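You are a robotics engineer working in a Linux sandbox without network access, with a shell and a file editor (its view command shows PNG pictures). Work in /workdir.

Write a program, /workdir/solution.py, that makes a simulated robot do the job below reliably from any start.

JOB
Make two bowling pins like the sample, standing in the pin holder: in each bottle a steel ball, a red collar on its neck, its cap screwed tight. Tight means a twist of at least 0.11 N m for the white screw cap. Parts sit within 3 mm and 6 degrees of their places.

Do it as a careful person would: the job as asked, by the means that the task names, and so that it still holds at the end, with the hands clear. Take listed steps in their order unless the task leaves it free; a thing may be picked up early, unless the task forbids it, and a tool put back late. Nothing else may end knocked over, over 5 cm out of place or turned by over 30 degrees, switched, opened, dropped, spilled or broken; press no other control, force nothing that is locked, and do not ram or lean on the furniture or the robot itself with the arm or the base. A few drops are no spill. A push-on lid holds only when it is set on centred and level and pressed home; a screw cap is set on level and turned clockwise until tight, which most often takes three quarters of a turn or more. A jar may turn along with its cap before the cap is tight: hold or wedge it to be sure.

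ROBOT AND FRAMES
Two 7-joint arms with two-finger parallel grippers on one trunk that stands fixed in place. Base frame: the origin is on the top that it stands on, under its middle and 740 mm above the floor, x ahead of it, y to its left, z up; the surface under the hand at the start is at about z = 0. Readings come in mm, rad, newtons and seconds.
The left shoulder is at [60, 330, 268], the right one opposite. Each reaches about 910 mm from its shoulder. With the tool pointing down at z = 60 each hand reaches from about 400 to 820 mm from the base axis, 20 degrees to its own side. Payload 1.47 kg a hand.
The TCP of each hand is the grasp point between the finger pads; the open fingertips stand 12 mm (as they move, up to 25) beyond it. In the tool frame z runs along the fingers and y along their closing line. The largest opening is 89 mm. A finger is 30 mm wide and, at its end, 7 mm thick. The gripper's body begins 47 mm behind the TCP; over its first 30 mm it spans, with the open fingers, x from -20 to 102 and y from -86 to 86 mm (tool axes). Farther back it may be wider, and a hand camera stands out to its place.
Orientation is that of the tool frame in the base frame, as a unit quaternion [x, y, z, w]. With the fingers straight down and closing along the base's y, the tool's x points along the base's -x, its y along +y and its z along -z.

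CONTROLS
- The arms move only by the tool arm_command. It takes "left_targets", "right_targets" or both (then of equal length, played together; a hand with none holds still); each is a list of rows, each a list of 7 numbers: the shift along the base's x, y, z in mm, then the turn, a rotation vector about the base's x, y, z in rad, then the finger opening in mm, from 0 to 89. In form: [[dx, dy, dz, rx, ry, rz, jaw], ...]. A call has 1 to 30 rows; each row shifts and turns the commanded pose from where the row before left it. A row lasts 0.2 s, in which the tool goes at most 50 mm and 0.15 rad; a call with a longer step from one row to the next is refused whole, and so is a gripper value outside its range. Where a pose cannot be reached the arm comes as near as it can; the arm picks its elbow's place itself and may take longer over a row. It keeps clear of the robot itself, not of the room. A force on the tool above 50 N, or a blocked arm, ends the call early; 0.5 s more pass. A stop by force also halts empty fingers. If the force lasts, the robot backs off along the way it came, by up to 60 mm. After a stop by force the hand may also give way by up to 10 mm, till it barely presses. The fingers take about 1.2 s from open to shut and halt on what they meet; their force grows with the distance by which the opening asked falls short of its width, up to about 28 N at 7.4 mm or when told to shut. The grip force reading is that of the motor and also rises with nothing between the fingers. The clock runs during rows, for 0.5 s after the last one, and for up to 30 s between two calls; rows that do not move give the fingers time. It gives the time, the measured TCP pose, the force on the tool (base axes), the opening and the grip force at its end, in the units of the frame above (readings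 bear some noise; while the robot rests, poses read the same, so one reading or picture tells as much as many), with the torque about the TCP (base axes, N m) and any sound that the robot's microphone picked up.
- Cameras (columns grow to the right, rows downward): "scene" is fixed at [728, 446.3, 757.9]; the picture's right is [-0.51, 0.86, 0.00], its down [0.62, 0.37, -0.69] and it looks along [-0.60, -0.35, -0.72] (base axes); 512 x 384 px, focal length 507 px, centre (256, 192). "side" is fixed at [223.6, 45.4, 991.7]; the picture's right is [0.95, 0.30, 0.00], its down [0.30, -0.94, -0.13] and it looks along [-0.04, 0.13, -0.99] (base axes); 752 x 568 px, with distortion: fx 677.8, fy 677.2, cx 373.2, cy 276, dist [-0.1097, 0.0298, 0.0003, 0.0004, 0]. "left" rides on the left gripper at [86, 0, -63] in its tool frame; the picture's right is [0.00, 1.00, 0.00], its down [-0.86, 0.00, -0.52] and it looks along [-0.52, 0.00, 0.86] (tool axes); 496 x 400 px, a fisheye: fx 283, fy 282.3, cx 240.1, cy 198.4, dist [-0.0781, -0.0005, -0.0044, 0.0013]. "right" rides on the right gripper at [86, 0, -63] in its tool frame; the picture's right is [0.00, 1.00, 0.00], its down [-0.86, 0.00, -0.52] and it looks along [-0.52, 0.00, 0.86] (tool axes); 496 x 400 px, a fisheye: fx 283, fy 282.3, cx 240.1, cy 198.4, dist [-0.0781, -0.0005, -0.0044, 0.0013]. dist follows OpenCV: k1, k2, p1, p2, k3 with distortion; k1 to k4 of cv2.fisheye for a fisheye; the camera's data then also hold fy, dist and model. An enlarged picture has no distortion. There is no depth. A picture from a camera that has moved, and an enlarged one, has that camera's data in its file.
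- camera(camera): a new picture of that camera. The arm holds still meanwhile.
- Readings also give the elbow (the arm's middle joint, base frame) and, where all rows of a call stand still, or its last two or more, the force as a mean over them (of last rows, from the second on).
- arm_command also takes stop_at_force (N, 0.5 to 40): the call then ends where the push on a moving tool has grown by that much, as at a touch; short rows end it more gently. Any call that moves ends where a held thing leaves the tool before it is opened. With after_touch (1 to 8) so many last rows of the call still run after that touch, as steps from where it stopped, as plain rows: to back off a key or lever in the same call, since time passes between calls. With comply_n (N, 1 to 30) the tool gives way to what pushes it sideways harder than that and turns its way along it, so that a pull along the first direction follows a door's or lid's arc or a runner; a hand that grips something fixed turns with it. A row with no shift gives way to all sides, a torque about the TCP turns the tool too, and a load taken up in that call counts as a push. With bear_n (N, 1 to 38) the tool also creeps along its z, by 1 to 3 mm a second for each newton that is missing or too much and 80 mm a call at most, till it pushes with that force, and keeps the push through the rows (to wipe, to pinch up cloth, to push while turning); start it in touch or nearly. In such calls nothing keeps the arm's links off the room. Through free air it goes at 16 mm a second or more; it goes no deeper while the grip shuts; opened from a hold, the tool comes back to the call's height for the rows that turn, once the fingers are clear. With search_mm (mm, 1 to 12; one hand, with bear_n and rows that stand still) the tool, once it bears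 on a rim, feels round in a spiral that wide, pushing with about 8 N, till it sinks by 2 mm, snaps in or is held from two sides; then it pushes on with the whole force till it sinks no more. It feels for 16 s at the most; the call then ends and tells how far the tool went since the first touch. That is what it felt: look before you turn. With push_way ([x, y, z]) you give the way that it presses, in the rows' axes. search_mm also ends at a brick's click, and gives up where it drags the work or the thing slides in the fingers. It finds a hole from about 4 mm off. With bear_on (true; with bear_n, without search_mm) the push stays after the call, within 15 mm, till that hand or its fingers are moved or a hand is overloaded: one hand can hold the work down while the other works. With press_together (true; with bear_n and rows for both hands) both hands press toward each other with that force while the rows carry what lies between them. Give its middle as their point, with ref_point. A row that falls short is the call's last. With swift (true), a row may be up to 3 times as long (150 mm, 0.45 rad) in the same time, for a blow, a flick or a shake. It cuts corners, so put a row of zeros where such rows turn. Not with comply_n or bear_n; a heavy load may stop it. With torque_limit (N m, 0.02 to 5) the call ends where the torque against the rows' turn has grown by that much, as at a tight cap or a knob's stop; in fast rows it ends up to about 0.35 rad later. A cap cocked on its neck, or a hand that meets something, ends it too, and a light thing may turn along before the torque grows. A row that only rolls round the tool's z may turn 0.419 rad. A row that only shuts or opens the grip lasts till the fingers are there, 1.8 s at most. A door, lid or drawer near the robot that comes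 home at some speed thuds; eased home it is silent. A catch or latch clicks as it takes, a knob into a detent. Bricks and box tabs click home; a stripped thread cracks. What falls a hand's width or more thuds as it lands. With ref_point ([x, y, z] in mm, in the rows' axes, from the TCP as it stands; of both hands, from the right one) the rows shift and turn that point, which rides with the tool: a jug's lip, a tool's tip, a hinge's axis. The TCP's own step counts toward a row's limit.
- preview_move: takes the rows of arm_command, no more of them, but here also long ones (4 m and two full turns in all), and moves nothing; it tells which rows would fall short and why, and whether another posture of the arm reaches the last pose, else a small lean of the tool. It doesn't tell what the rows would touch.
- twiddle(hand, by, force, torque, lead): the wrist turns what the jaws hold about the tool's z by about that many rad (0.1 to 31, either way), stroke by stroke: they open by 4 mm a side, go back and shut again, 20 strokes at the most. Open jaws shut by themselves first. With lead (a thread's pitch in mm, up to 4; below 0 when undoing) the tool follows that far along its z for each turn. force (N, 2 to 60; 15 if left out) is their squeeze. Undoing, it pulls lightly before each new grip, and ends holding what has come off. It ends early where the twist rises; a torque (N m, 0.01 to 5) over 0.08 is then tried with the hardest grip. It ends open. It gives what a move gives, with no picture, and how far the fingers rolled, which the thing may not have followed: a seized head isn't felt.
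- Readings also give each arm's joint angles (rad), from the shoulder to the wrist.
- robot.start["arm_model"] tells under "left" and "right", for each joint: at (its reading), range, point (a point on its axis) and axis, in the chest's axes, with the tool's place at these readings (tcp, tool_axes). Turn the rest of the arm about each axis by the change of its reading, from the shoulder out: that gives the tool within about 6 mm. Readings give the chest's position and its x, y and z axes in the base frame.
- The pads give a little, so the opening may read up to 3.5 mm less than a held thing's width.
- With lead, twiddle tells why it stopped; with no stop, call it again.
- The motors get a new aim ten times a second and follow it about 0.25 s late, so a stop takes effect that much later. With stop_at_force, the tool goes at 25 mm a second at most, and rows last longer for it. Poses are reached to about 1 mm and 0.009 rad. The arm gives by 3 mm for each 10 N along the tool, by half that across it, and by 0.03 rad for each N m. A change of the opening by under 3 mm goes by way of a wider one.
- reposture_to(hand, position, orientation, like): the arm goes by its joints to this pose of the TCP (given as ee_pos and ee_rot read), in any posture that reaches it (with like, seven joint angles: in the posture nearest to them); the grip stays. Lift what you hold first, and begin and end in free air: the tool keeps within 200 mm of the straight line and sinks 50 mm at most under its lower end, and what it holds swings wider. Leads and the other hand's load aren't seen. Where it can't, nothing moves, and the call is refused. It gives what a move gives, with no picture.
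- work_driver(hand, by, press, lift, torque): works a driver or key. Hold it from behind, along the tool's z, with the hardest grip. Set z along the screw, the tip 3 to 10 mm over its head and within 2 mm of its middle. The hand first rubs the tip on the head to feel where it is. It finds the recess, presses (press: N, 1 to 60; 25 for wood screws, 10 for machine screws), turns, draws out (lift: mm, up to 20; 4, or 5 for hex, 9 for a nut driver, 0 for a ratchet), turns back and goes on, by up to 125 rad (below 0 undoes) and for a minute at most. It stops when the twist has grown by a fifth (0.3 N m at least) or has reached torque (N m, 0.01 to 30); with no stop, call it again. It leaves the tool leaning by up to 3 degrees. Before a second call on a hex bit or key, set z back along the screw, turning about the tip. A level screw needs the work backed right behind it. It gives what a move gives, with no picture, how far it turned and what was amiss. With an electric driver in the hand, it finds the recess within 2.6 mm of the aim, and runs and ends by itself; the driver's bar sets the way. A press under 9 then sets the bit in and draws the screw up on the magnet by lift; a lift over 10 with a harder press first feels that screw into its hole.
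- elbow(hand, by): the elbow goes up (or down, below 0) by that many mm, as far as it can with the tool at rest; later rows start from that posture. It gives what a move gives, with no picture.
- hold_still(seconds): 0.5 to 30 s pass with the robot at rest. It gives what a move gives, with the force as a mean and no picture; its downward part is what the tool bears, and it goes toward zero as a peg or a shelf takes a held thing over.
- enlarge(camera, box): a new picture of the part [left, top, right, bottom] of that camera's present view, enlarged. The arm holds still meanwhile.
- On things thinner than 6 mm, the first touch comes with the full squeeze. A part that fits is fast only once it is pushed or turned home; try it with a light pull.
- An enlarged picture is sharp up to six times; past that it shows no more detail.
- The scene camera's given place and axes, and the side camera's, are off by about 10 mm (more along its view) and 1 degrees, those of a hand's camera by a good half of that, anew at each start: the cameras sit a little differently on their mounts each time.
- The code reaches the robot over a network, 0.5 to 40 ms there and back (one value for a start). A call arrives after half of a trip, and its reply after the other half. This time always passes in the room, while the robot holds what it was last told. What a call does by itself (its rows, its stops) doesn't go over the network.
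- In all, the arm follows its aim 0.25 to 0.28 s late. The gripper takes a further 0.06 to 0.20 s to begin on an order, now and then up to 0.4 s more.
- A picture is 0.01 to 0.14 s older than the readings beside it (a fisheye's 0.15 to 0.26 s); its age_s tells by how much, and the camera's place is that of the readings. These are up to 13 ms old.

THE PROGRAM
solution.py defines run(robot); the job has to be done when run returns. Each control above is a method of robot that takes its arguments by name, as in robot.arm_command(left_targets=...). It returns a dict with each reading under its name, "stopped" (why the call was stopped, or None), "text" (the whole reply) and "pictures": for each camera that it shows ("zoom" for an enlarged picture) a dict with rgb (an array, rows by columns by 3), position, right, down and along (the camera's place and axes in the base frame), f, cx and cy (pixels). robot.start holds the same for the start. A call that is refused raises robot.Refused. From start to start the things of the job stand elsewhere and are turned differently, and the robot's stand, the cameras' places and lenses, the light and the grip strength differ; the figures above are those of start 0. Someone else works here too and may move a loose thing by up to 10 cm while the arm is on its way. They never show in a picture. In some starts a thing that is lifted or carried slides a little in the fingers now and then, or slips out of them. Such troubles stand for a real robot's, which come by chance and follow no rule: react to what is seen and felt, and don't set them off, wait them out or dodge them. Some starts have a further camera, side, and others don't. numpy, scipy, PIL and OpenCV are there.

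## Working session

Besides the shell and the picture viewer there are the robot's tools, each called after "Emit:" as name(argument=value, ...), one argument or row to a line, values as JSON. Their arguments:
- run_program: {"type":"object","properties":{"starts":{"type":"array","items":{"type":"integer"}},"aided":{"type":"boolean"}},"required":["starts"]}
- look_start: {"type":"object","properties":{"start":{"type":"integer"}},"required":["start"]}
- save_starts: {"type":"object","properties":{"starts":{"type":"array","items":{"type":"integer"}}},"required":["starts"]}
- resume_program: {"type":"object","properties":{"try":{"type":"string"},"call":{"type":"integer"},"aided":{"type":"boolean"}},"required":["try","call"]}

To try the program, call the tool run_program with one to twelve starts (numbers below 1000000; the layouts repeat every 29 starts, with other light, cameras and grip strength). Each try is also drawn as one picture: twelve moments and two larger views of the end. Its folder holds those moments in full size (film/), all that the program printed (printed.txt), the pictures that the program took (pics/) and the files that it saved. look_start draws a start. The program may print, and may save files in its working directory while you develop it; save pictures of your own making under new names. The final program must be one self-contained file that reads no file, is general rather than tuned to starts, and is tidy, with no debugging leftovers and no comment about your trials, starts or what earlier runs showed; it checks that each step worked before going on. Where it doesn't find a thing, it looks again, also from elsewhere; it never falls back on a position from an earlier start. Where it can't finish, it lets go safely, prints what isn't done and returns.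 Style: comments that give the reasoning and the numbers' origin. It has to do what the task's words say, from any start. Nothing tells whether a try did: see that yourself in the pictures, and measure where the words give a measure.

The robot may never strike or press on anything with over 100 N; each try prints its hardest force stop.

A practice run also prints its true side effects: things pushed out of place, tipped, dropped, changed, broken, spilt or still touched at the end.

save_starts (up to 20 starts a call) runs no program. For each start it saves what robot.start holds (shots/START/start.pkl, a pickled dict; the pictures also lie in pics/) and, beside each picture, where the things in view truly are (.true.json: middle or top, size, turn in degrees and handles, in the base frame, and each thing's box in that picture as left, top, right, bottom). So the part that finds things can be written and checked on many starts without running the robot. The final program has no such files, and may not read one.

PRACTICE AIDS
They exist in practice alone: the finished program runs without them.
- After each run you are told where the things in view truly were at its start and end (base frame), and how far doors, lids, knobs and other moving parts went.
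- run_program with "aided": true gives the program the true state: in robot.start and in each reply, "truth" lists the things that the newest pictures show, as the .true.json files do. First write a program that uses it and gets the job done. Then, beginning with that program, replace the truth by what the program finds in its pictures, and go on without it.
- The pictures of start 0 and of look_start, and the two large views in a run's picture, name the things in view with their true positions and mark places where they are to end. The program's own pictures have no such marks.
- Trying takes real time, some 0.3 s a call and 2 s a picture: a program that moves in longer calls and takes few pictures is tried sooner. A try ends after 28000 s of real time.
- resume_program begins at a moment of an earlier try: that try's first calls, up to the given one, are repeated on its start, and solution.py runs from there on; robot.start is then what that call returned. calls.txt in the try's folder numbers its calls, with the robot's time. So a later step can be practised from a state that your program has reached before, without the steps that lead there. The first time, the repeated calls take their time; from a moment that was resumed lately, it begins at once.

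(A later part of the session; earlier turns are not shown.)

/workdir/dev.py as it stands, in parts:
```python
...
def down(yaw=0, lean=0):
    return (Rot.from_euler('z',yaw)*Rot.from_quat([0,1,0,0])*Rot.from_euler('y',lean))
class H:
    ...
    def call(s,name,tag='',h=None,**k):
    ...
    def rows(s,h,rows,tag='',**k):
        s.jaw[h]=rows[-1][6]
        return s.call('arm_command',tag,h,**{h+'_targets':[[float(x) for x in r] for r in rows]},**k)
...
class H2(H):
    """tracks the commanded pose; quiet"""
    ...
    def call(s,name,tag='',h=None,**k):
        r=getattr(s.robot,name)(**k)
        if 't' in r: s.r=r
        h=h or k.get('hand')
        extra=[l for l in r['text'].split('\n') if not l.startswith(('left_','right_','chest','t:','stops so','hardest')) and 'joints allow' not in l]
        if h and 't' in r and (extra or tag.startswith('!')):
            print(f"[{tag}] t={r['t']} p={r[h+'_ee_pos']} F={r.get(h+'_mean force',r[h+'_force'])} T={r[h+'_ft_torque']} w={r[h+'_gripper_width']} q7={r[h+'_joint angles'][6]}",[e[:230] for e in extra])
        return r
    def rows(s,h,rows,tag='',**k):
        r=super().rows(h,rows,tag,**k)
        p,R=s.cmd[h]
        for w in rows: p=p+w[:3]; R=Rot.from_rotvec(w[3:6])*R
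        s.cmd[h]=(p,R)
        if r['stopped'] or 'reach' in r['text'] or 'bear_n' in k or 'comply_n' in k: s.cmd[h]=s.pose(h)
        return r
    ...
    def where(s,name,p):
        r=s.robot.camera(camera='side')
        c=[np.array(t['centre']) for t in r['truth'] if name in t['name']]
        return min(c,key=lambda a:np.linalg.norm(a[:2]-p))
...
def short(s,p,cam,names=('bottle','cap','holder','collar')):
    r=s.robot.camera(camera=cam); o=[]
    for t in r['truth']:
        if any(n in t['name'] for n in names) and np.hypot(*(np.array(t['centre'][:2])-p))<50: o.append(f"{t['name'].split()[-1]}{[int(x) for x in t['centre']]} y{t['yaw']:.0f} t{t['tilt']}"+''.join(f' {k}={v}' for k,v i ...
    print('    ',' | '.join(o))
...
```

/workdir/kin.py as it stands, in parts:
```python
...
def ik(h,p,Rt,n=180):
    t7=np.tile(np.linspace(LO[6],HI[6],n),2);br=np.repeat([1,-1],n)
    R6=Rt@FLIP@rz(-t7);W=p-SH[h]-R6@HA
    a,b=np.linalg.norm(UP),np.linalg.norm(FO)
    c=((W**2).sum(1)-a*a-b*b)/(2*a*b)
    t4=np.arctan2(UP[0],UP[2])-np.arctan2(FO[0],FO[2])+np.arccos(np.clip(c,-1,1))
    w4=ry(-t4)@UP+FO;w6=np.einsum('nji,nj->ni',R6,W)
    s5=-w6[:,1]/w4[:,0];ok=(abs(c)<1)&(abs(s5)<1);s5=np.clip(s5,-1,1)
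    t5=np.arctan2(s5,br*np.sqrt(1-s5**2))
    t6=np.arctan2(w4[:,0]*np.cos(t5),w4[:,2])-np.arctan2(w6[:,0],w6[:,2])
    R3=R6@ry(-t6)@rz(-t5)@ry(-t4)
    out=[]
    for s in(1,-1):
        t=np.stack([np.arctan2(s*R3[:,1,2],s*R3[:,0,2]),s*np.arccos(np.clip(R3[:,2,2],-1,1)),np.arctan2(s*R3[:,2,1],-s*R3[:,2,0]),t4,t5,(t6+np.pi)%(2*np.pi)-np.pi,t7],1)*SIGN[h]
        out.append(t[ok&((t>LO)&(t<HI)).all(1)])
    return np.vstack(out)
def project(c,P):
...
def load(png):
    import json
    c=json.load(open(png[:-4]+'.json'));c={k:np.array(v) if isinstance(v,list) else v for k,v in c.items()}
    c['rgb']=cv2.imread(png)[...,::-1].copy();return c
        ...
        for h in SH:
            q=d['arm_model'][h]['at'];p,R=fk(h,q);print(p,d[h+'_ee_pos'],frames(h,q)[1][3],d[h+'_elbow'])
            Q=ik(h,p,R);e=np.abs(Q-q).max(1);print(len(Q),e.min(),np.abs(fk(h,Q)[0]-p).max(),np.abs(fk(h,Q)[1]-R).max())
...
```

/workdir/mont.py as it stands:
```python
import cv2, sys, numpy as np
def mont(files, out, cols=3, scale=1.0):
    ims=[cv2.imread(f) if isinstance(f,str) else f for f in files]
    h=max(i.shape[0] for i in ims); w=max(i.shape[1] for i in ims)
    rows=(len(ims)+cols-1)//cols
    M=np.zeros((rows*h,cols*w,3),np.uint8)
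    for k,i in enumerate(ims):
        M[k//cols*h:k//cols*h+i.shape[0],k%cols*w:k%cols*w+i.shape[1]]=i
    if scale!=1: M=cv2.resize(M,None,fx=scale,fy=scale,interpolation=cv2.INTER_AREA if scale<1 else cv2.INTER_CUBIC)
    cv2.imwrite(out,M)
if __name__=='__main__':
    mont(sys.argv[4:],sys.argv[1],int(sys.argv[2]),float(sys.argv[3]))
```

```bash
cd /workdir; head -22 runs/016*/printed.txt | cut -c1-200
```

```text
[!back] t=119.7 p=[220.1, 146.6, 133.9] F=[0.2, 0.7, 0.1] T=[0.04, 0.01, 0.01] w=44.1 q7=-2.416 []
[!grip] t=121.5 p=[220.1, 146.7, 134.0] F=[-0.16, 0.11, -0.09] T=[-0.03, 0.03, 0.02] w=30.9 q7=-2.414 []
     bottle[221, 149, 68] y-70 t1 | cap[222, 148, 120] y13 t1
[!turn] t=123.0 p=[219.6, 147.3, 133.4] F=[-0.96, -0.17, 5.26] T=[-0.12, 0.01, 0.0] w=30.9 q7=-2.049 []
     bottle[221, 149, 68] y-76 t1 | cap[222, 148, 119] y-10 t1
[!turn] t=124.7 p=[219.1, 147.7, 133.2] F=[-0.48, 0.5, 5.7] T=[0.02, 0.04, -0.03] w=30.9 q7=-1.674 []
     bottle[221, 148, 68] y-78 t1 | cap[221, 148, 119] y-32 t1
[!turn] t=126.3 p=[219.8, 147.6, 133.2] F=[-0.54, 0.83, 5.66] T=[0.09, 0.02, 0.03] w=30.9 q7=-1.309 []
     bottle[222, 148, 68] y-80 t1 | cap[222, 147, 119] y-55 t1
[!turn] t=127.8 p=[220.0, 148.2, 133.0] F=[-0.69, 0.75, 6.32] T=[-0.01, 0.08, 0.01] w=30.9 q7=-0.932 []
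     bottle[222, 147, 68] y-83 t1 | cap[221, 147, 119] y-77 t1
[!turn] t=129.4 p=[220.2, 147.7, 132.9] F=[-0.33, 0.69, 6.27] T=[0.03, 0.08, -0.02] w=30.9 q7=-0.567 []
     bottle[221, 147, 68] y-84 t1 | cap[221, 146, 119] y-99 t1
[!turn] t=131.1 p=[220.8, 148.4, 132.4] F=[0.05, 0.79, 5.45] T=[-0.01, 0.06, 0.01] w=30.9 q7=-0.183 []
     bottle[221, 147, 68] y-85 t1 | cap[221, 147, 118] y-122 t1
[!turn] t=132.6 p=[220.9, 147.9, 132.3] F=[0.06, 0.82, 6.07] T=[0.07, 0.05, 0.02] w=30.9 q7=0.19 []
     bottle[221, 147, 68] y-86 t1 | cap[220, 146, 118] y-144 t1
[!turn] t=134.2 p=[221.0, 147.9, 132.1] F=[0.38, 0.29, 5.51] T=[0.05, 0.03, -0.02] w=30.9 q7=0.574 []
     bottle[220, 147, 68] y-88 t1 | cap[220, 147, 118] y-167 t1
[!turn] t=135.8 p=[221.3, 147.3, 131.9] F=[0.63, 0.63, 5.83] T=[-0.03, 0.0, -0.01] w=30.9 q7=0.946 []
     bottle[220, 147, 68] y-89 t1 | cap[220, 147, 118] y171 t1
[!turn] t=137.4 p=[220.7, 147.3, 132.0] F=[0.49, -0.7, 6.01] T=[0.01, -0.02, -0.04] w=30.9 q7=1.333 []
```

```bash
cd /workdir; grep -n "137.4\|139.0" runs/016*/calls.txt; cat > solution.py <<'EOF'
import sys; sys.path.insert(0,'/workdir')
from dev import *
def run(robot):
    s=H2(robot); R='right'; L='left'; D=down(1.3); X,Y=220,148; Z=[0,0,0,0,0,0]
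    s.jaw[R]=0
    for F in (12,20,28,36):
        s.rows(R,[Z+[0]]*8,'',bear_n=F)
        tz=[]
        for i in range(6):
            r=s.rows(R,[[0,0,0,0,0,-0.03,0]]*2,'',bear_n=F); tz.append(r['right_ft_torque'][2])
        print(F,tz,np.mean(tz[2:]),r['right_force'],r['right_ee_pos']); short(s,[X,Y],R,('bottle','cap'))
        tz=[robot.hold_still(seconds=0.5)['right_ft_torque'][2] for i in range(6)]; print('   still',tz,np.mean(tz)); s.call('hold_still','!h',R,seconds=2)
EOF
```

```text
124:124 137.4 s arm_command
126:126 139.0 s arm_command
```

Emit:
resume_program(
  try="016_start25",
  call=124,
  aided=true,
)

```text
start 25: the program ran to its end; ended at 204 s after 60 calls; force stops 0; side effects: pin lid1 is still touched; pin collar2 is still touched; picture: runs/017_start25/film.png
truly, at the start (base frame, mm): empty white bottle middle [399.0, -32.0, 56.0], turned -49.0 degrees; steel ball middle [377.0, 277.0, 8.0], turned -126.0 degrees; red collar middle [113.0, 230.0, 5.0], turned 71.0 degrees; empty white bottle middle [136.0, -44.0, 56.0], turned 14.0 degrees; steel ball middle [395.0, 76.0, 8.0], turned -104.0 degrees; red collar middle [344.0, 99.0, 11.0], turned -97.0 degrees; white screw cap middle [256.0, 278.0, 16.0], turned -14.0 degrees; white screw cap middle [149.0, 85.0, 13.0], turned 60.0 degrees; red t-shirt middle [298.0, 530.0, 22.0]; pin work board middle [260.0, 110.0, 73.0], turned 90.0 degrees; pin holder middle [220.0, 110.0, 15.0], turned 90.0 degrees
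truly, at the end (base frame, mm): empty white bottle middle [223.0, 155.0, 68.0], turned -156.0 degrees; steel ball middle [377.0, 277.0, 8.0], turned -126.0 degrees; red collar middle [113.0, 230.0, 5.0], turned 71.0 degrees; empty white bottle middle [136.0, -44.0, 56.0], turned 14.0 degrees; red collar middle [222.0, 155.0, 100.0], turned 152.0 degrees; white screw cap middle [222.0, 156.0, 117.0], turned 64.0 degrees; white screw cap middle [148.0, 86.0, 13.0], turned 62.0 degrees; pin holder middle [221.0, 109.0, 15.0], turned 89.0 degrees; pin work board middle [260.0, 111.0, 73.0], turned 90.0 degrees; red t-shirt middle [298.0, 530.0, 22.0]; folded t-shirt middle [39.0, 500.0, 31.0], turned 91.0 degrees; folded t-shirt middle [39.0, 508.0, 10.0], turned 89.0 degrees
12 [0.08, 0.02, -0.02, 0.01, 0.04, 0.02] 0.0125 [0.2, -0.3, 11.9] [221.2, 148.5, 131.8]
     bottle[220, 149, 68] y-104 t0 | cap[219, 149, 117] y128 t0
   still [0.03, 0.03, 0.03, 0.01, 0.0, 0.01] 0.01833333333333333
[!h] t=154.0 p=[221.3, 148.6, 131.8] F=[0.4, -0.38, 11.56] T=[-0.01, 0.04, 0.01] w=30.4 q7=1.686 []
20 [0.06, 0.06, 0.06, 0.09, 0.1, 0.06] 0.0775 [-1.2, -2.2, 19.6] [221.4, 149.6, 131.5]
     bottle[220, 150, 68] y-116 t1 | cap[220, 151, 117] y107 t1
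   still [-0.03, 0.03, 0.02, -0.01, 0.04, 0.0] 0.008333333333333333
[!h] t=170.6 p=[221.8, 149.8, 131.5] F=[-0.44, -2.49, 19.67] T=[-0.08, 0.15, 0.02] w=30.4 q7=2.033 []
28 [0.01, 0.07, 0.04, 0.09, 0.08, 0.04] 0.0625 [-2.0, -4.3, 26.6] [220.8, 151.6, 130.7]
     bottle[220, 152, 68] y-136 t2 | cap[220, 153, 117] y86 t1
   still [0.0, -0.01, 0.0, -0.03, 0.01, -0.01] -0.006666666666666667
[!h] t=187.3 p=[221.6, 151.8, 130.6] F=[-1.46, -3.81, 25.7] T=[-0.15, 0.26, -0.02] w=30.4 q7=2.381 []
36 [0.06, 0.15, 0.11, 0.12, 0.09, 0.1] 0.10499999999999998 [-2.4, -6.7, 35.3] [222.0, 153.0, 130.3]
     bottle[222, 154, 68] y-155 t2 | cap[222, 155, 117] y64 t2
   still [0.05, 0.1, 0.01, 0.05, 0.02, 0.04] 0.045000000000000005
[!h] t=203.9 p=[222.4, 153.6, 130.0] F=[-1.16, -4.8, 34.01] T=[-0.13, 0.18, -0.01] w=30.2 q7=2.733 []
```

```bash
cd /workdir; python3 mont.py v/a.png 3 1 shots/0/pics/000_right.png shots/0/pics/000_left.png shots/3/pics/000_right.png shots/9/pics/000_left.png shots/24/pics/000_left.png shots/12/pics/000_left.png
```

```text
(no output)
```

View /workdir/v/a.png

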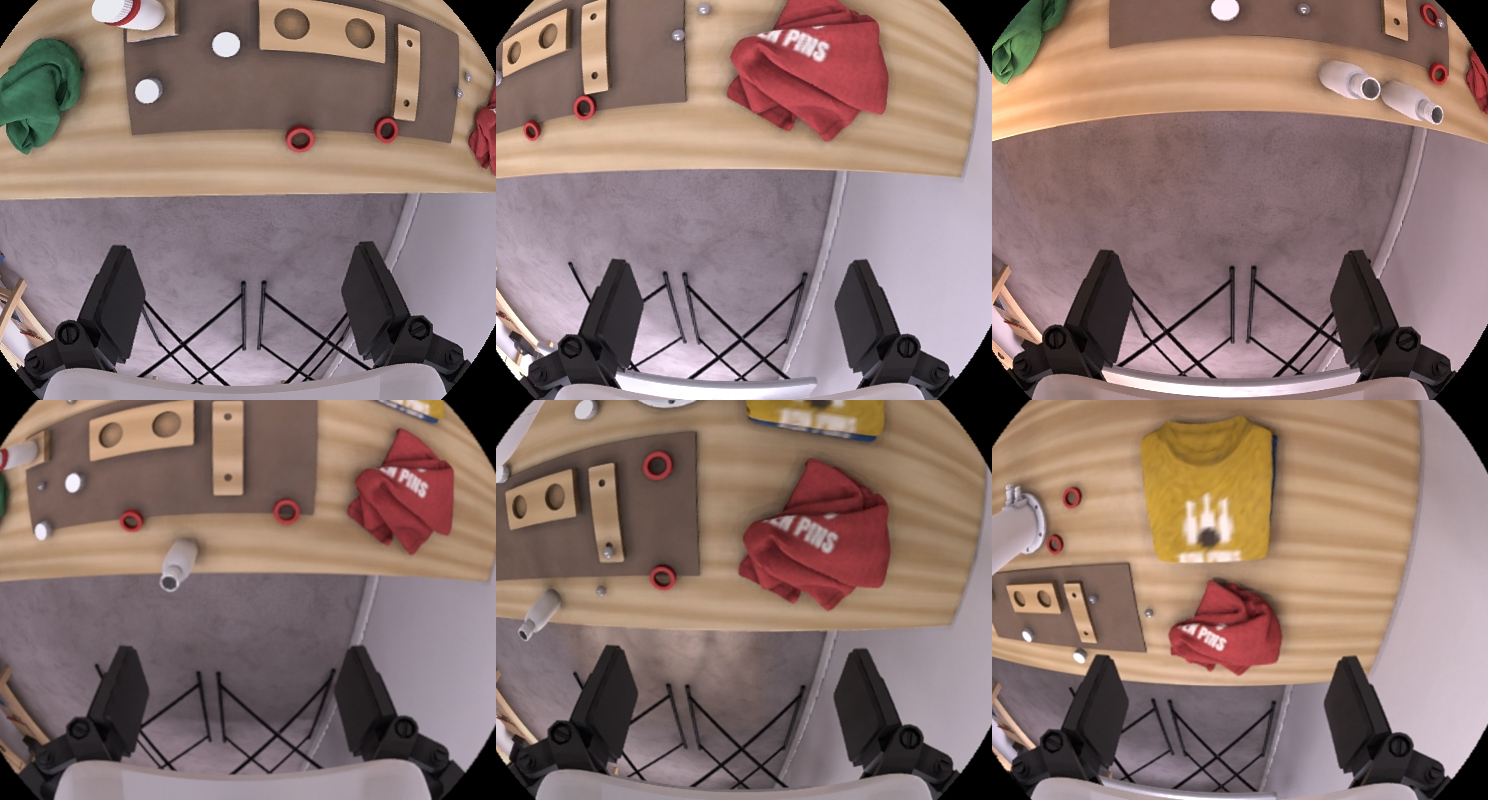

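```bash
mkdir -p /workdir/src; cd /workdir; cat > src/a_head.py <<'EOF'
"""Make two bowling pins: bottle into the holder, ball in, collar on, cap screwed tight.

The hand cameras survey the table and are calibrated from those same pictures. Each part
is measured again from close by just before it is taken, and once more in the fingers.
The holder does not grip a bottle, so one hand holds it while the other tightens the cap.
Lengths are in mm, angles in rad, and all places are in the base frame.
"""
import heapq
from dataclasses import dataclass, field

import cv2
import numpy as np
from scipy import ndimage
from scipy.optimize import least_squares
from scipy.spatial.distance import cdist
from scipy.spatial.transform import Rotation

HANDS = ('left', 'right')
OTHER = {'left': 'right', 'right': 'left'}
UP = np.array([0.0, 0.0, 1.0])


class Setback(Exception):
    """A step did not work; the job looks at the table again and tries anew."""


def unit(v):
    return v / (np.linalg.norm(v, axis=-1, keepdims=True) + 1e-12)


def flat_gap(a, b):
    """Horizontal distance between two places."""
    return float(np.hypot(a[0] - b[0], a[1] - b[1]))


def rot_z(a):
    c, s, o = np.cos(a), np.sin(a), np.zeros(np.shape(a))
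    return np.stack([c, -s, o, s, c, o, o, o, o + 1], -1).reshape(np.shape(a) + (3, 3))


def rot_y(a):
    c, s, o = np.cos(a), np.sin(a), np.zeros(np.shape(a))
    return np.stack([c, o, s, o, o + 1, o, -s, o, c], -1).reshape(np.shape(a) + (3, 3))


def tool_down(yaw, lean=0.0):
    """Tool axes with a level closing line. The camera faces along yaw; a positive lean
    swings the fingers from straight down toward that direction."""
    return rot_z(yaw) @ rot_y(np.pi - lean)


EOF
cat > src/b_arm.py <<'EOF'
# ---------------------------------------------------------------- kinematics

# Link vectors and joint ranges as robot.start["arm_model"] gives them, reduced to the
# pose with all joints at zero. The left arm is the mirror image of the right one.
SHOULDER = {'left': np.array([60.0, 330, 268]), 'right': np.array([60.0, -330, 268])}
JOINT_SIGN = {'left': np.array([-1.0, 1, -1, 1, -1, 1, -1]), 'right': np.ones(7)}
UPPER_ARM = np.array([52.5, 0, 293])
FOREARM = np.array([-77.5, 0, 342.5])
WRIST_TO_TCP = np.array([-76, 0, 246.8])
HALF_TURN = np.diag([-1.0, -1, 1])
JOINT_LOW = np.array([-3.054, -2.024, -3.054, -0.052, -3.054, -1.658, -3.054])
JOINT_HIGH = np.array([3.054, 2.059, 3.054, 3.159, 3.054, 3.106, 3.054])


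def link_frames(hand, q):
    """Axes and origins of the seven links for one posture or many; the last is the tool."""
    t = np.asarray(q) * JOINT_SIGN[hand]
    axes = [rot_z(t[..., 0])]
    for j in range(1, 7):
        axes.append(axes[-1] @ (rot_y if j % 2 else rot_z)(t[..., j]))
    axes[6] = axes[6] @ HALF_TURN
    shoulder = SHOULDER[hand] + 0 * t[..., :3]
    elbow = shoulder + axes[2] @ UPPER_ARM
    wrist = elbow + axes[3] @ FOREARM
    return axes, [shoulder] * 3 + [elbow, wrist, wrist, wrist + axes[5] @ WRIST_TO_TCP]


def tool_pose(hand, q):
    axes, origins = link_frames(hand, q)
    return origins[6], axes[6]


def postures(hand, pos, axes, samples=240):
    """All postures that reach a tool pose: joint 7 is sampled, the rest follow in closed form.
    They keep clear of the joints' ends and of the straight elbow, so that rows can go on."""
    t7 = np.tile(np.linspace(JOINT_LOW[6], JOINT_HIGH[6], samples), 2)
    branch = np.repeat([1, -1], samples)
    r6 = axes @ HALF_TURN @ rot_z(-t7)
    wrist = pos - SHOULDER[hand] - r6 @ WRIST_TO_TCP
    a, b = np.linalg.norm(UPPER_ARM), np.linalg.norm(FOREARM)
    cos4 = ((wrist ** 2).sum(1) - a * a - b * b) / (2 * a * b)
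    t4 = (np.arctan2(UPPER_ARM[0], UPPER_ARM[2]) - np.arctan2(FOREARM[0], FOREARM[2])
          + np.arccos(np.clip(cos4, -1, 1)))
    in4 = rot_y(-t4) @ UPPER_ARM + FOREARM
    in6 = np.einsum('nji,nj->ni', r6, wrist)
    sin5 = -in6[:, 1] / (in4[:, 0] + 1e-9)
    valid = (cos4 > -1) & (cos4 < 0.94) & (abs(sin5) < 1)
    sin5 = np.clip(sin5, -1, 1)
    t5 = np.arctan2(sin5, branch * np.sqrt(1 - sin5 ** 2))
    t6 = np.arctan2(in4[:, 0] * np.cos(t5), in4[:, 2]) - np.arctan2(in6[:, 0], in6[:, 2])
    r3 = r6 @ rot_y(-t6) @ rot_z(-t5) @ rot_y(-t4)
    found = []
    for s in (1, -1):
        q = JOINT_SIGN[hand] * np.stack([
            np.arctan2(s * r3[:, 1, 2], s * r3[:, 0, 2]), s * np.arccos(np.clip(r3[:, 2, 2], -1, 1)),
            np.arctan2(s * r3[:, 2, 1], -s * r3[:, 2, 0]), t4, t5,
            (t6 + np.pi) % (2 * np.pi) - np.pi, t7], 1)
        found.append(q[valid & ((q > JOINT_LOW + 0.12) & (q < JOINT_HIGH - 0.12)).all(1)])
    return np.vstack(found)


def nearest_posture(hand, pos, axes, like):
    """The posture that short rows from `like` lead to, or None where they would fall short."""
    q = np.array(like, float)
    for _ in range(25):
        frames, origins = link_frames(hand, q)
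        error = np.r_[(pos - origins[6]) / 300, Rotation.from_matrix(axes @ frames[6].T).as_rotvec()]
        if np.linalg.norm(error) < 3e-4:
            return q if (q > JOINT_LOW + 0.05).all() and (q < JOINT_HIGH - 0.05).all() else None
        hinge = np.array([frames[j][:, 1 if j % 2 else 2] for j in range(7)]) * JOINT_SIGN[hand][:, None]
        jacobian = np.c_[np.cross(hinge, origins[6] - np.array(origins)) / 300, hinge].T
        step = jacobian.T @ np.linalg.solve(jacobian @ jacobian.T + 1e-3 * np.eye(6), error)
        q += step * min(1.0, 0.25 / abs(step).max())
    return None


def plain_posture(hand, bearing, reach, height, roll=0.0):
    """The posture with the whole arm in one upright plane and the fingers straight down."""
    wrist = np.array([reach + WRIST_TO_TCP[0], height + WRIST_TO_TCP[2] - SHOULDER[hand][2]])
    a, b, c = np.linalg.norm(UPPER_ARM), np.linalg.norm(FOREARM), np.linalg.norm(wrist)
    upper, fore = np.arctan2(UPPER_ARM[0], UPPER_ARM[2]), np.arctan2(FOREARM[0], FOREARM[2])
    t2 = np.arctan2(*wrist) - np.arccos((a * a + c * c - b * b) / (2 * a * c)) - upper
    t4 = upper - fore + np.arccos((c * c - a * a - b * b) / (2 * a * b))
    return np.array([bearing * JOINT_SIGN[hand][0], t2, 0, t4, 0, np.pi - t2 - t4, roll])


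# ---------------------------------------------------------------- shapes and clearance

def chain(*knots):
    """Spheres (x, y, z, radius) strung closely along a polyline."""
    knots = np.array(knots, float)
    spheres = [knots[:1]]
    for a, b in zip(knots, knots[1:]):
        count = int(np.ceil(np.linalg.norm((b - a)[:3]) / min(a[3], b[3])))
        spheres.append(np.linspace(a, b, count + 1)[1:])
    return np.vstack(spheres)


# The left arm's links, each in its own frame, traced from pictures of the robot.
LINKS = [
    np.vstack([chain((0, 0, -268, 64), (0, 0, -215, 50), (0, 0, -110, 50), (0, 20, 0, 48), (0, -70, 0, 48))]),
    chain((0, -70, 40, 47), (0, -70, 110, 46), (0, 0, 110, 46)),
    chain((0, 0, 160, 44), (0, 0, 260, 42), (52, 70, 293, 46)),
    chain((0, 70, 0, 44), (-77, 70, 70, 42), (-77, -10, 75, 42), (-77, 0, 170, 42)),
    chain((0, 0, -150, 42), (0, 60, -100, 35), (0, 85, -50, 32), (0, 80, 0, 36)),
    chain((0, 60, 0, 38), (0, -15, 0, 40), (-76, 0, 0, 42), (-76, 0, 60, 40))]
LINK_OF = np.concatenate([np.full(len(link), j) for j, link in enumerate(LINKS)])
# The camera post between the arms, which the robot does not avoid by itself.
POST = chain((-5, 0, 0, 16), (-145, 0, 800, 16))
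# Gripper body, rear box, flange, camera and its boom, in the tool frame.
GRIPPER_BODY = np.array(
    [(4, y, -70, 25) for y in (-30, -10, 10, 30)] + [(0, y, z, 36) for y in (-18, 18) for z in (-105, -135)]
    + [(-42, 0, -98, 22), (0, 0, -175, 50), (90, 0, -80, 22), (72, 0, -98, 15), (52, 0, -113, 15)], float)
FINGER_HALF_WIDTH = 15.0


def fingertip(opening):
    """How far the tips stand beyond the TCP: they swing on 55 mm links, 12 open and 25 at most."""
    return float(np.sqrt(55 ** 2 - (opening / 2 - 9) ** 2) - 30)


def gripper_spheres(opening):
    tip, half = fingertip(opening), opening / 2
    knuckle = np.interp(opening, [0, 16, 37, 55, 89], [55, 61, 69, 76, 87]) - 9
    knuckle_z = np.interp(opening, [0, 16, 37, 55, 89], [-41, -43, -48, -55, -70])
    finger = np.array(
        [(x, half + 3.5, tip - d, 3.5) for x in (-11.5, -4, 4, 11.5) for d in (3.5, 9.5)]
        + [(x, half + 6.5, tip - d, 6.5) for x in (-9, 0, 9) for d in (18, 27, 36)]
        + [(0, half + 9, tip - 46, 11), (0, half + 17, tip - 60, 11), (0, knuckle, knuckle_z, 10),
           (0, (knuckle + 40) / 2, (knuckle_z - 95) / 2, 13)])
    return np.vstack([finger, finger * [1, -1, 1, 1], GRIPPER_BODY])


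def arm_spheres(hand, q):
    """Centres (postures x spheres x 3) and radii of the links' spheres."""
    axes, origins = link_frames(hand, np.atleast_2d(q))
    mirror = [1, 1 if hand == 'left' else -1, 1]
    centres = [(link[:, :3] * mirror) @ axes[j].transpose(0, 2, 1) + origins[j][:, None]
               for j, link in enumerate(LINKS)]
    return np.concatenate(centres, 1), np.concatenate([link[:, 3] for link in LINKS])


def block(centre, top, radius=0.0, half=(0.0, 0.0), yaw=0.0):
    """An upright obstacle: a rectangle grown by a radius, from the table up to its top."""
    return [centre[0], centre[1], np.cos(yaw), np.sin(yaw), half[0], half[1], radius, top]


def block_distance(points, blocks):
    """Distance from each point (... x 3) to the nearest block."""
    b = np.asarray(blocks, np.float32)
    x, y, z = (points[..., i, None].astype(np.float32) for i in range(3))
    dx, dy = x - b[:, 0], y - b[:, 1]
    u, v = abs(dx * b[:, 2] + dy * b[:, 3]) - b[:, 4], abs(dy * b[:, 2] - dx * b[:, 3]) - b[:, 5]
    side = np.hypot(np.maximum(u, 0), np.maximum(v, 0)) + np.minimum(np.maximum(u, v), 0) - b[:, 6]
    above = z - b[:, 7]
    return (np.hypot(np.maximum(side, 0), np.maximum(above, 0)) + np.minimum(np.maximum(side, above), 0)).min(-1)


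def sphere_distance(points, spheres):
    return (cdist(points.reshape(-1, 3), spheres[:, :3]) - spheres[:, 3]).min(1).reshape(points.shape[:-1])


class Space:
    """What one arm has to keep clear of: the things on the table, the walls, the post,
    the other arm and its own base. `tool` holds the spheres of its gripper and load."""

    def __init__(self, hand, tool, blocks, spheres, walls):
        self.hand, self.tool, self.walls = hand, tool, walls
        # The table top, and the post's bracket and foot.
        self.blocks = [block((0, 0), 0, half=(3000, 3000)), block((-18, 0), 115, half=(98, 35)),
                       block((0, 0), 45, 56)] + list(blocks)
        self.spheres = np.vstack([POST, spheres])

    def distance(self, points):
        back, left = self.walls
        return np.minimum.reduce([block_distance(points, self.blocks), sphere_distance(points, self.spheres),
                                  points[..., 0] - back, left - points[..., 1]])

    def tool_gaps(self, pos, axes):
        """Free room round each tool sphere, for one pose or many."""
        centres = self.tool[:, :3] @ np.swapaxes(axes, -1, -2) + np.asarray(pos)[..., None, :]
        return self.distance(centres) - self.tool[:, 3]

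    def gaps(self, q):
        """For each posture: the least room round the links, round the tool, and within the arm."""
        q = np.atleast_2d(q)
        centres, radii = arm_spheres(self.hand, q)
        moving = LINK_OF > 0
        links = (self.distance(centres[:, moving]) - radii[moving]).min(1)
        pos, axes = tool_pose(self.hand, q)
        tool = self.tool[:, :3] @ axes.transpose(0, 2, 1) + pos[:, None]

        def between(a, ra, b, rb):
            return (np.linalg.norm(a[:, :, None] - b[:, None], axis=-1) - ra[:, None] - rb).min((1, 2))
        base, wrist, upper = LINK_OF <= 2, LINK_OF >= 4, LINK_OF <= 3
        own = np.minimum(between(centres[:, wrist], radii[wrist], centres[:, base], radii[base]),
                         between(tool, self.tool[:, 3], centres[:, upper], radii[upper]))
        return np.stack([links, self.tool_gaps(pos, axes).min(1), own], 1)


# Room kept by links, tool and within the arm while it travels by its joints. It covers the
# traced shapes' errors and that the joints do not move quite in step.
TRAVEL_ROOM = np.array([22.0, 18.0, 12.0])
JOINT_LEVER = np.array([550, 550, 350, 500, 300, 280, 110])  # mm swept per rad, at most


def leg_is_free(space, a, b, room):
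    steps = int(np.linalg.norm((b - a) * JOINT_LEVER) / 18) + 2
    q = np.linspace(a, b, steps)
    return all((space.gaps(part) >= room).all() for part in (q[2::4], np.delete(q, np.s_[2::4], 0)) if len(part))


def plan_route(space, start, goal, barred=()):
    """Postures to pass on the way to the goal: the shortest way through a set of tidy
    postures, with each leg checked only once the search comes to use it."""
    hand = space.hand
    nodes = [start, goal]
    for end in (start, goal):
        pos, axes = tool_pose(hand, end)
        outward = unit((pos - SHOULDER[hand]) * [1, 1, 0])
        for shift in (70 * UP, 170 * UP, 90 * outward, 110 * (UP + outward), 120 * UP - 90 * outward):
            nodes.append(nearest_posture(hand, pos + shift, axes, end))
    for bearing in np.radians(np.arange(-60, 91, 25)) * (1 if hand == 'left' else -1) + (0 if hand == 'left' else 0.4):
        for reach, height in ((300, 230), (430, 230), (330, 380), (520, 300)):
            nodes += [plain_posture(hand, bearing, reach, height, roll) for roll in {start[6], goal[6]}]
    nodes = np.array([q for q in nodes if q is not None])
    gaps = space.gaps(nodes)
    usable = (gaps >= TRAVEL_ROOM).all(1)
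    usable[:2] = True
    nodes, gaps = nodes[usable], gaps[usable]
    # A leg that begins or ends in a tight spot only must not get tighter.
    room = np.minimum(TRAVEL_ROOM, gaps - 1.5)
    length = cdist(nodes * JOINT_LEVER, nodes * JOINT_LEVER) + 250
    queue, came_from = [(0.0, 0.0, 0, 0)], {}
    for _ in range(400):
        while queue and queue[0][2] in came_from:
            heapq.heappop(queue)
        if not queue:
            break
        _, cost, node, parent = heapq.heappop(queue)
        if node and (any(np.allclose(nodes[[parent, node]], leg, atol=0.1) for leg in barred)
                     or not leg_is_free(space, nodes[parent], nodes[node], np.minimum(room[parent], room[node]))):
            continue
        came_from[node] = parent
        if node == 1:
            route = []
            while node:
                route.insert(0, nodes[node])
                node = came_from[node]
            return route
        for nxt in range(len(nodes)):
            if nxt not in came_from:
                so_far = cost + length[node, nxt]
                heapq.heappush(queue, (so_far + (nxt != 1) * length[nxt, 1], so_far, nxt, node))
    return None


def awkwardness(q):
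    """Cost of a posture: twisted upper arm or forearm, a reversed shoulder, joints near their ends."""
    near_end = np.maximum(0, 0.5 - np.minimum(q - JOINT_LOW, JOINT_HIGH - q)).sum(-1)
    return 0.8 * abs(q[..., 2]) + 0.6 * abs(q[..., 4]) + 2 * np.maximum(0, abs(q[..., 0]) - 1.9) + 2 * near_end


def best_posture(space, poses, room, like=None):
    """The best posture at the first of `poses` from which rows reach the others with room
    to spare. Gives its cost and the postures at all the poses, or None."""
    hand = space.hand
    q = postures(hand, *poses[0])
    if not len(q):
        return None
    cost = awkwardness(q) + (0 if like is None else 0.12 * abs(q - like).sum(1))
    order = np.argsort(cost)
    order = np.r_[order[:12], order[12::max(1, len(order) // 40)]]
    q, cost = q[order], cost[order]
    gaps = space.gaps(q)
    cost = cost + np.maximum(0, 50 - gaps[:, 0]) / 25 + np.maximum(0, 35 - gaps[:, 2]) / 25
    fits = (gaps >= room).all(1)
    for i in np.argsort(np.where(fits, cost, np.inf))[:min(4, fits.sum())]:
        found = [q[i]]
        for pose in poses[1:]:
            found.append(nearest_posture(hand, *pose, found[-1]))
            if found[-1] is None or (space.gaps(found[-1]) < room).any():
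                break
        else:
            return float(cost[i]), found
    return None


EOF
cat > build.py <<'EOF'
import glob,sys
parts=sorted(glob.glob('/workdir/src/*.py'))
txt=''.join(open(p).read() for p in parts).rstrip()+'\n'
open('/workdir/lib.py','w').write(txt)
if len(sys.argv)>1: open('/workdir/solution.py','w').write(txt)
print(len(txt.split('\n')),'lines')
EOF
python3 build.py; cat > t6.py <<'EOF'
from lib import *
import time
np.set_printoptions(precision=2,suppress=True,linewidth=150)
print(tool_down(0),len(LINK_OF),len(gripper_spheres(50)))
for h in HANDS:
    q=plain_posture(h,0.4,400,200,0.3); print(q,tool_pose(h,q))
    t=time.time(); q2=nearest_posture(h,tool_pose(h,q)[0]+[30,20,-100],tool_pose(h,q)[1],q); print(q2,time.time()-t)
def spheres_of(h,q,w=89):
    c,r=arm_spheres(h,q); p,R=tool_pose(h,q); g=gripper_spheres(w)
    return np.vstack([np.c_[c[0],r],np.c_[g[:,:3]@R.T+p,g[:,3]]])
park={'left':plain_posture('left',0.9,340,330),'right':plain_posture('right',-0.1,360,330)}
for h in HANDS:
    sp=Space(h,gripper_spheres(50),[block((220,150),124,20)],spheres_of(OTHER[h],park[OTHER[h]]),(-170,810))
    print(h,sp.gaps(park[h]))
    for p in [(113,407),(31,464),(74,452),(97,429),(152,372),(30,232),(84,216),(90,14),(87,60),(114,13),(57,134),(220,350),(415,-88)]:
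        res=[];t=time.time()
        for lean in (0,0.35,-0.35,0.7,-0.7):
            best=None;n=0
            for yaw in np.radians(np.arange(0,360,30)):
                R=tool_down(yaw,lean);P=np.array([*p,32.])
                if sp.tool_gaps(P,R).min()<1: continue
                b=best_posture(sp,[(P,R),(P-90*R[:,2],R)],np.array([20,1,10]))
                if b: n+=1; best=b if best is None or b[0]<best[0] else best
            res.append(f'{n}:{best[0]:.1f}' if best else '-')
            if lean==0 or (best and 'g' not in dir()): g=best
        t1=time.time()-t; t=time.time()
        r=plan_route(sp,park[h],g[1][1]) if g else None
        print(p,res,f'{t1:.1f}s', None if r is None else len(r),f'{time.time()-t:.2f}s',g[1][0] if g else '')
EOF
python3 t6.py
```

```text
338 lines
[[-1.  0.  0.]
 [ 0.  1.  0.]
 [-0.  0. -1.]] 47 55
[-0.4  -0.2   0.    2.34  0.    1.    0.3 ] (array([428.42, 485.77, 200.  ]), array([[ 0.76,  0.64, -0.  ],
       [ 0.64, -0.76, -0.  ],
       [ 0.  ,  0.  , -1.  ]]))
[-0.41  0.08 -0.01  2.35  0.    0.71  0.28] 0.005493879318237305
[ 0.4  -0.2   0.    2.34  0.    1.    0.3 ] (array([ 428.42, -174.23,  200.  ]), array([[ 1. ,  0.1, -0. ],
       [ 0.1, -1. , -0. ],
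       [ 0. , -0. , -1. ]]))
[ 0.41  0.08  0.01  2.35 -0.    0.71  0.32] 0.0046596527099609375
left [[ 75.22 121.17 131.46]]
(113, 407) ['-', '1:3.9', '-', '1:1.5', '-'] 1.1s None 0.00s 
(31, 464) ['1:3.8', '5:2.6', '5:2.5', '5:0.5', '5:1.7'] 1.9s 2 0.20s [-1.16 -0.17 -0.51  2.9   2.92 -0.4   2.72]
(74, 452) ['1:4.0', '5:2.7', '3:3.0', '5:0.5', '5:2.0'] 1.5s 2 0.13s [-0.93 -0.22 -0.41  2.95  2.92 -0.4   2.54]
(97, 429) ['-', '2:3.4', '-', '2:1.2', '2:2.8'] 1.6s None 0.00s 
(152, 372) ['-', '1:3.5', '-', '1:1.3', '1:3.0'] 1.4s None 0.00s 
(30, 232) ['-', '-', '-', '-', '1:3.2'] 1.7s None 0.00s 
(84, 216) ['3:4.2', '3:2.9', '1:3.3', '3:1.2', '3:2.5'] 1.6s 2 1.03s [ 1.87 -0.24 -0.38  2.97  2.92 -0.4  -1.96]
(90, 14) ['-', '-', '-', '-', '-'] 0.0s None 0.00s 
(87, 60) ['-', '3:1.2', '3:1.2', '-', '1:2.7'] 0.3s None 0.00s 
(114, 13) ['-', '3:0.2', '3:0.4', '1:0.5', '1:0.8'] 0.3s None 0.00s 
(57, 134) ['9:2.8', '8:0.7', '8:1.1', '1:1.2', '2:1.5'] 1.8s 1 0.11s [-0.15 -0.48  1.43  2.8  -2.23 -0.61  0.98]
(220, 350) ['11:2.8', '9:0.8', '9:1.6', '7:0.3', '8:1.6'] 1.8s 1 0.11s [ 1.37 -0.4  -1.19  2.9   2.35 -0.54 -2.21]
(415, -88) ['12:0.0', '12:0.0', '12:0.1', '9:0.3', '9:0.3'] 2.1s 1 0.12s [ 0.87  0.53  0.    1.92 -0.    0.69 -1.75]
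right [[ 86.5  307.38 131.47]]
(113, 407) ['-', '-', '-', '-', '-'] 0.0s None 0.00s 
(31, 464) ['-', '-', '-', '-', '-'] 0.1s None 0.00s 
(74, 452) ['-', '-', '-', '-', '-'] 0.1s None 0.00s 
(97, 429) ['-', '-', '-', '-', '-'] 0.1s None 0.00s 
(152, 372) ['-', '1:3.2', '1:3.2', '1:0.6', '1:0.6'] 0.3s None 0.00s 
(30, 232) ['-', '3:0.4', '1:0.9', '1:1.3', '3:1.0'] 0.8s None 0.00s 
(84, 216) ['-', '4:0.4', '2:0.6', '2:1.0', '3:1.0'] 0.8s None 0.00s 
(90, 14) ['-', '-', '-', '-', '-'] 0.0s None 0.00s 
(87, 60) ['-', '1:0.2', '1:0.3', '-', '-'] 0.4s None 0.00s 
(114, 13) ['-', '3:0.2', '3:0.4', '1:0.5', '1:0.7'] 0.3s None 0.00s 
(57, 134) ['10:0.0', '4:0.3', '5:0.3', '2:0.9', '2:0.9'] 1.7s 2 0.12s [ 1.57  0.32  0.01  2.27 -0.01  0.55 -2.08]
(220, 350) ['-', '2:0.3', '2:0.3', '2:0.5', '3:0.5'] 1.0s None 0.00s 
(415, -88) ['11:0.0', '11:0.0', '12:0.2', '11:0.0', '12:0.4'] 2.2s 1 0.10s [ 0.6   0.24  0.    2.4  -0.    0.51 -2.54]
```

```bash
cd /workdir; cat > t7.py <<'EOF'
import cv2,numpy as np,kin,mont
ims=[]
for s,cam in ((17,'scene'),(17,'side'),(6,'scene'),(6,'side'),(20,'scene'),(20,'side')):
    c=kin.load(f'shots/{s}/pics/000_{cam}.png'); u=kin.project(c,[20,0,60]).astype(int); im=cv2.copyMakeBorder(c['rgb'][...,::-1],100,100,100,100,0)[u[1]+10:u[1]+190,u[0]+10:u[0]+190]
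    im=cv2.resize(im,None,fx=2.8,fy=2.8,interpolation=cv2.INTER_CUBIC)
    for x in(-115,80):
        for y in(-35,35):
            for z in (0,115):
                v=(kin.project(c,[x,y,z])-u+90)*2.8; cv2.circle(im,tuple(v.astype(int)),3,(0,255,0) if z else (0,0,255),-1)
    ims.append(im)
mont.mont(ims,'v/a.png',3)
EOF
python3 t7.py
```

```text
(no output)
```

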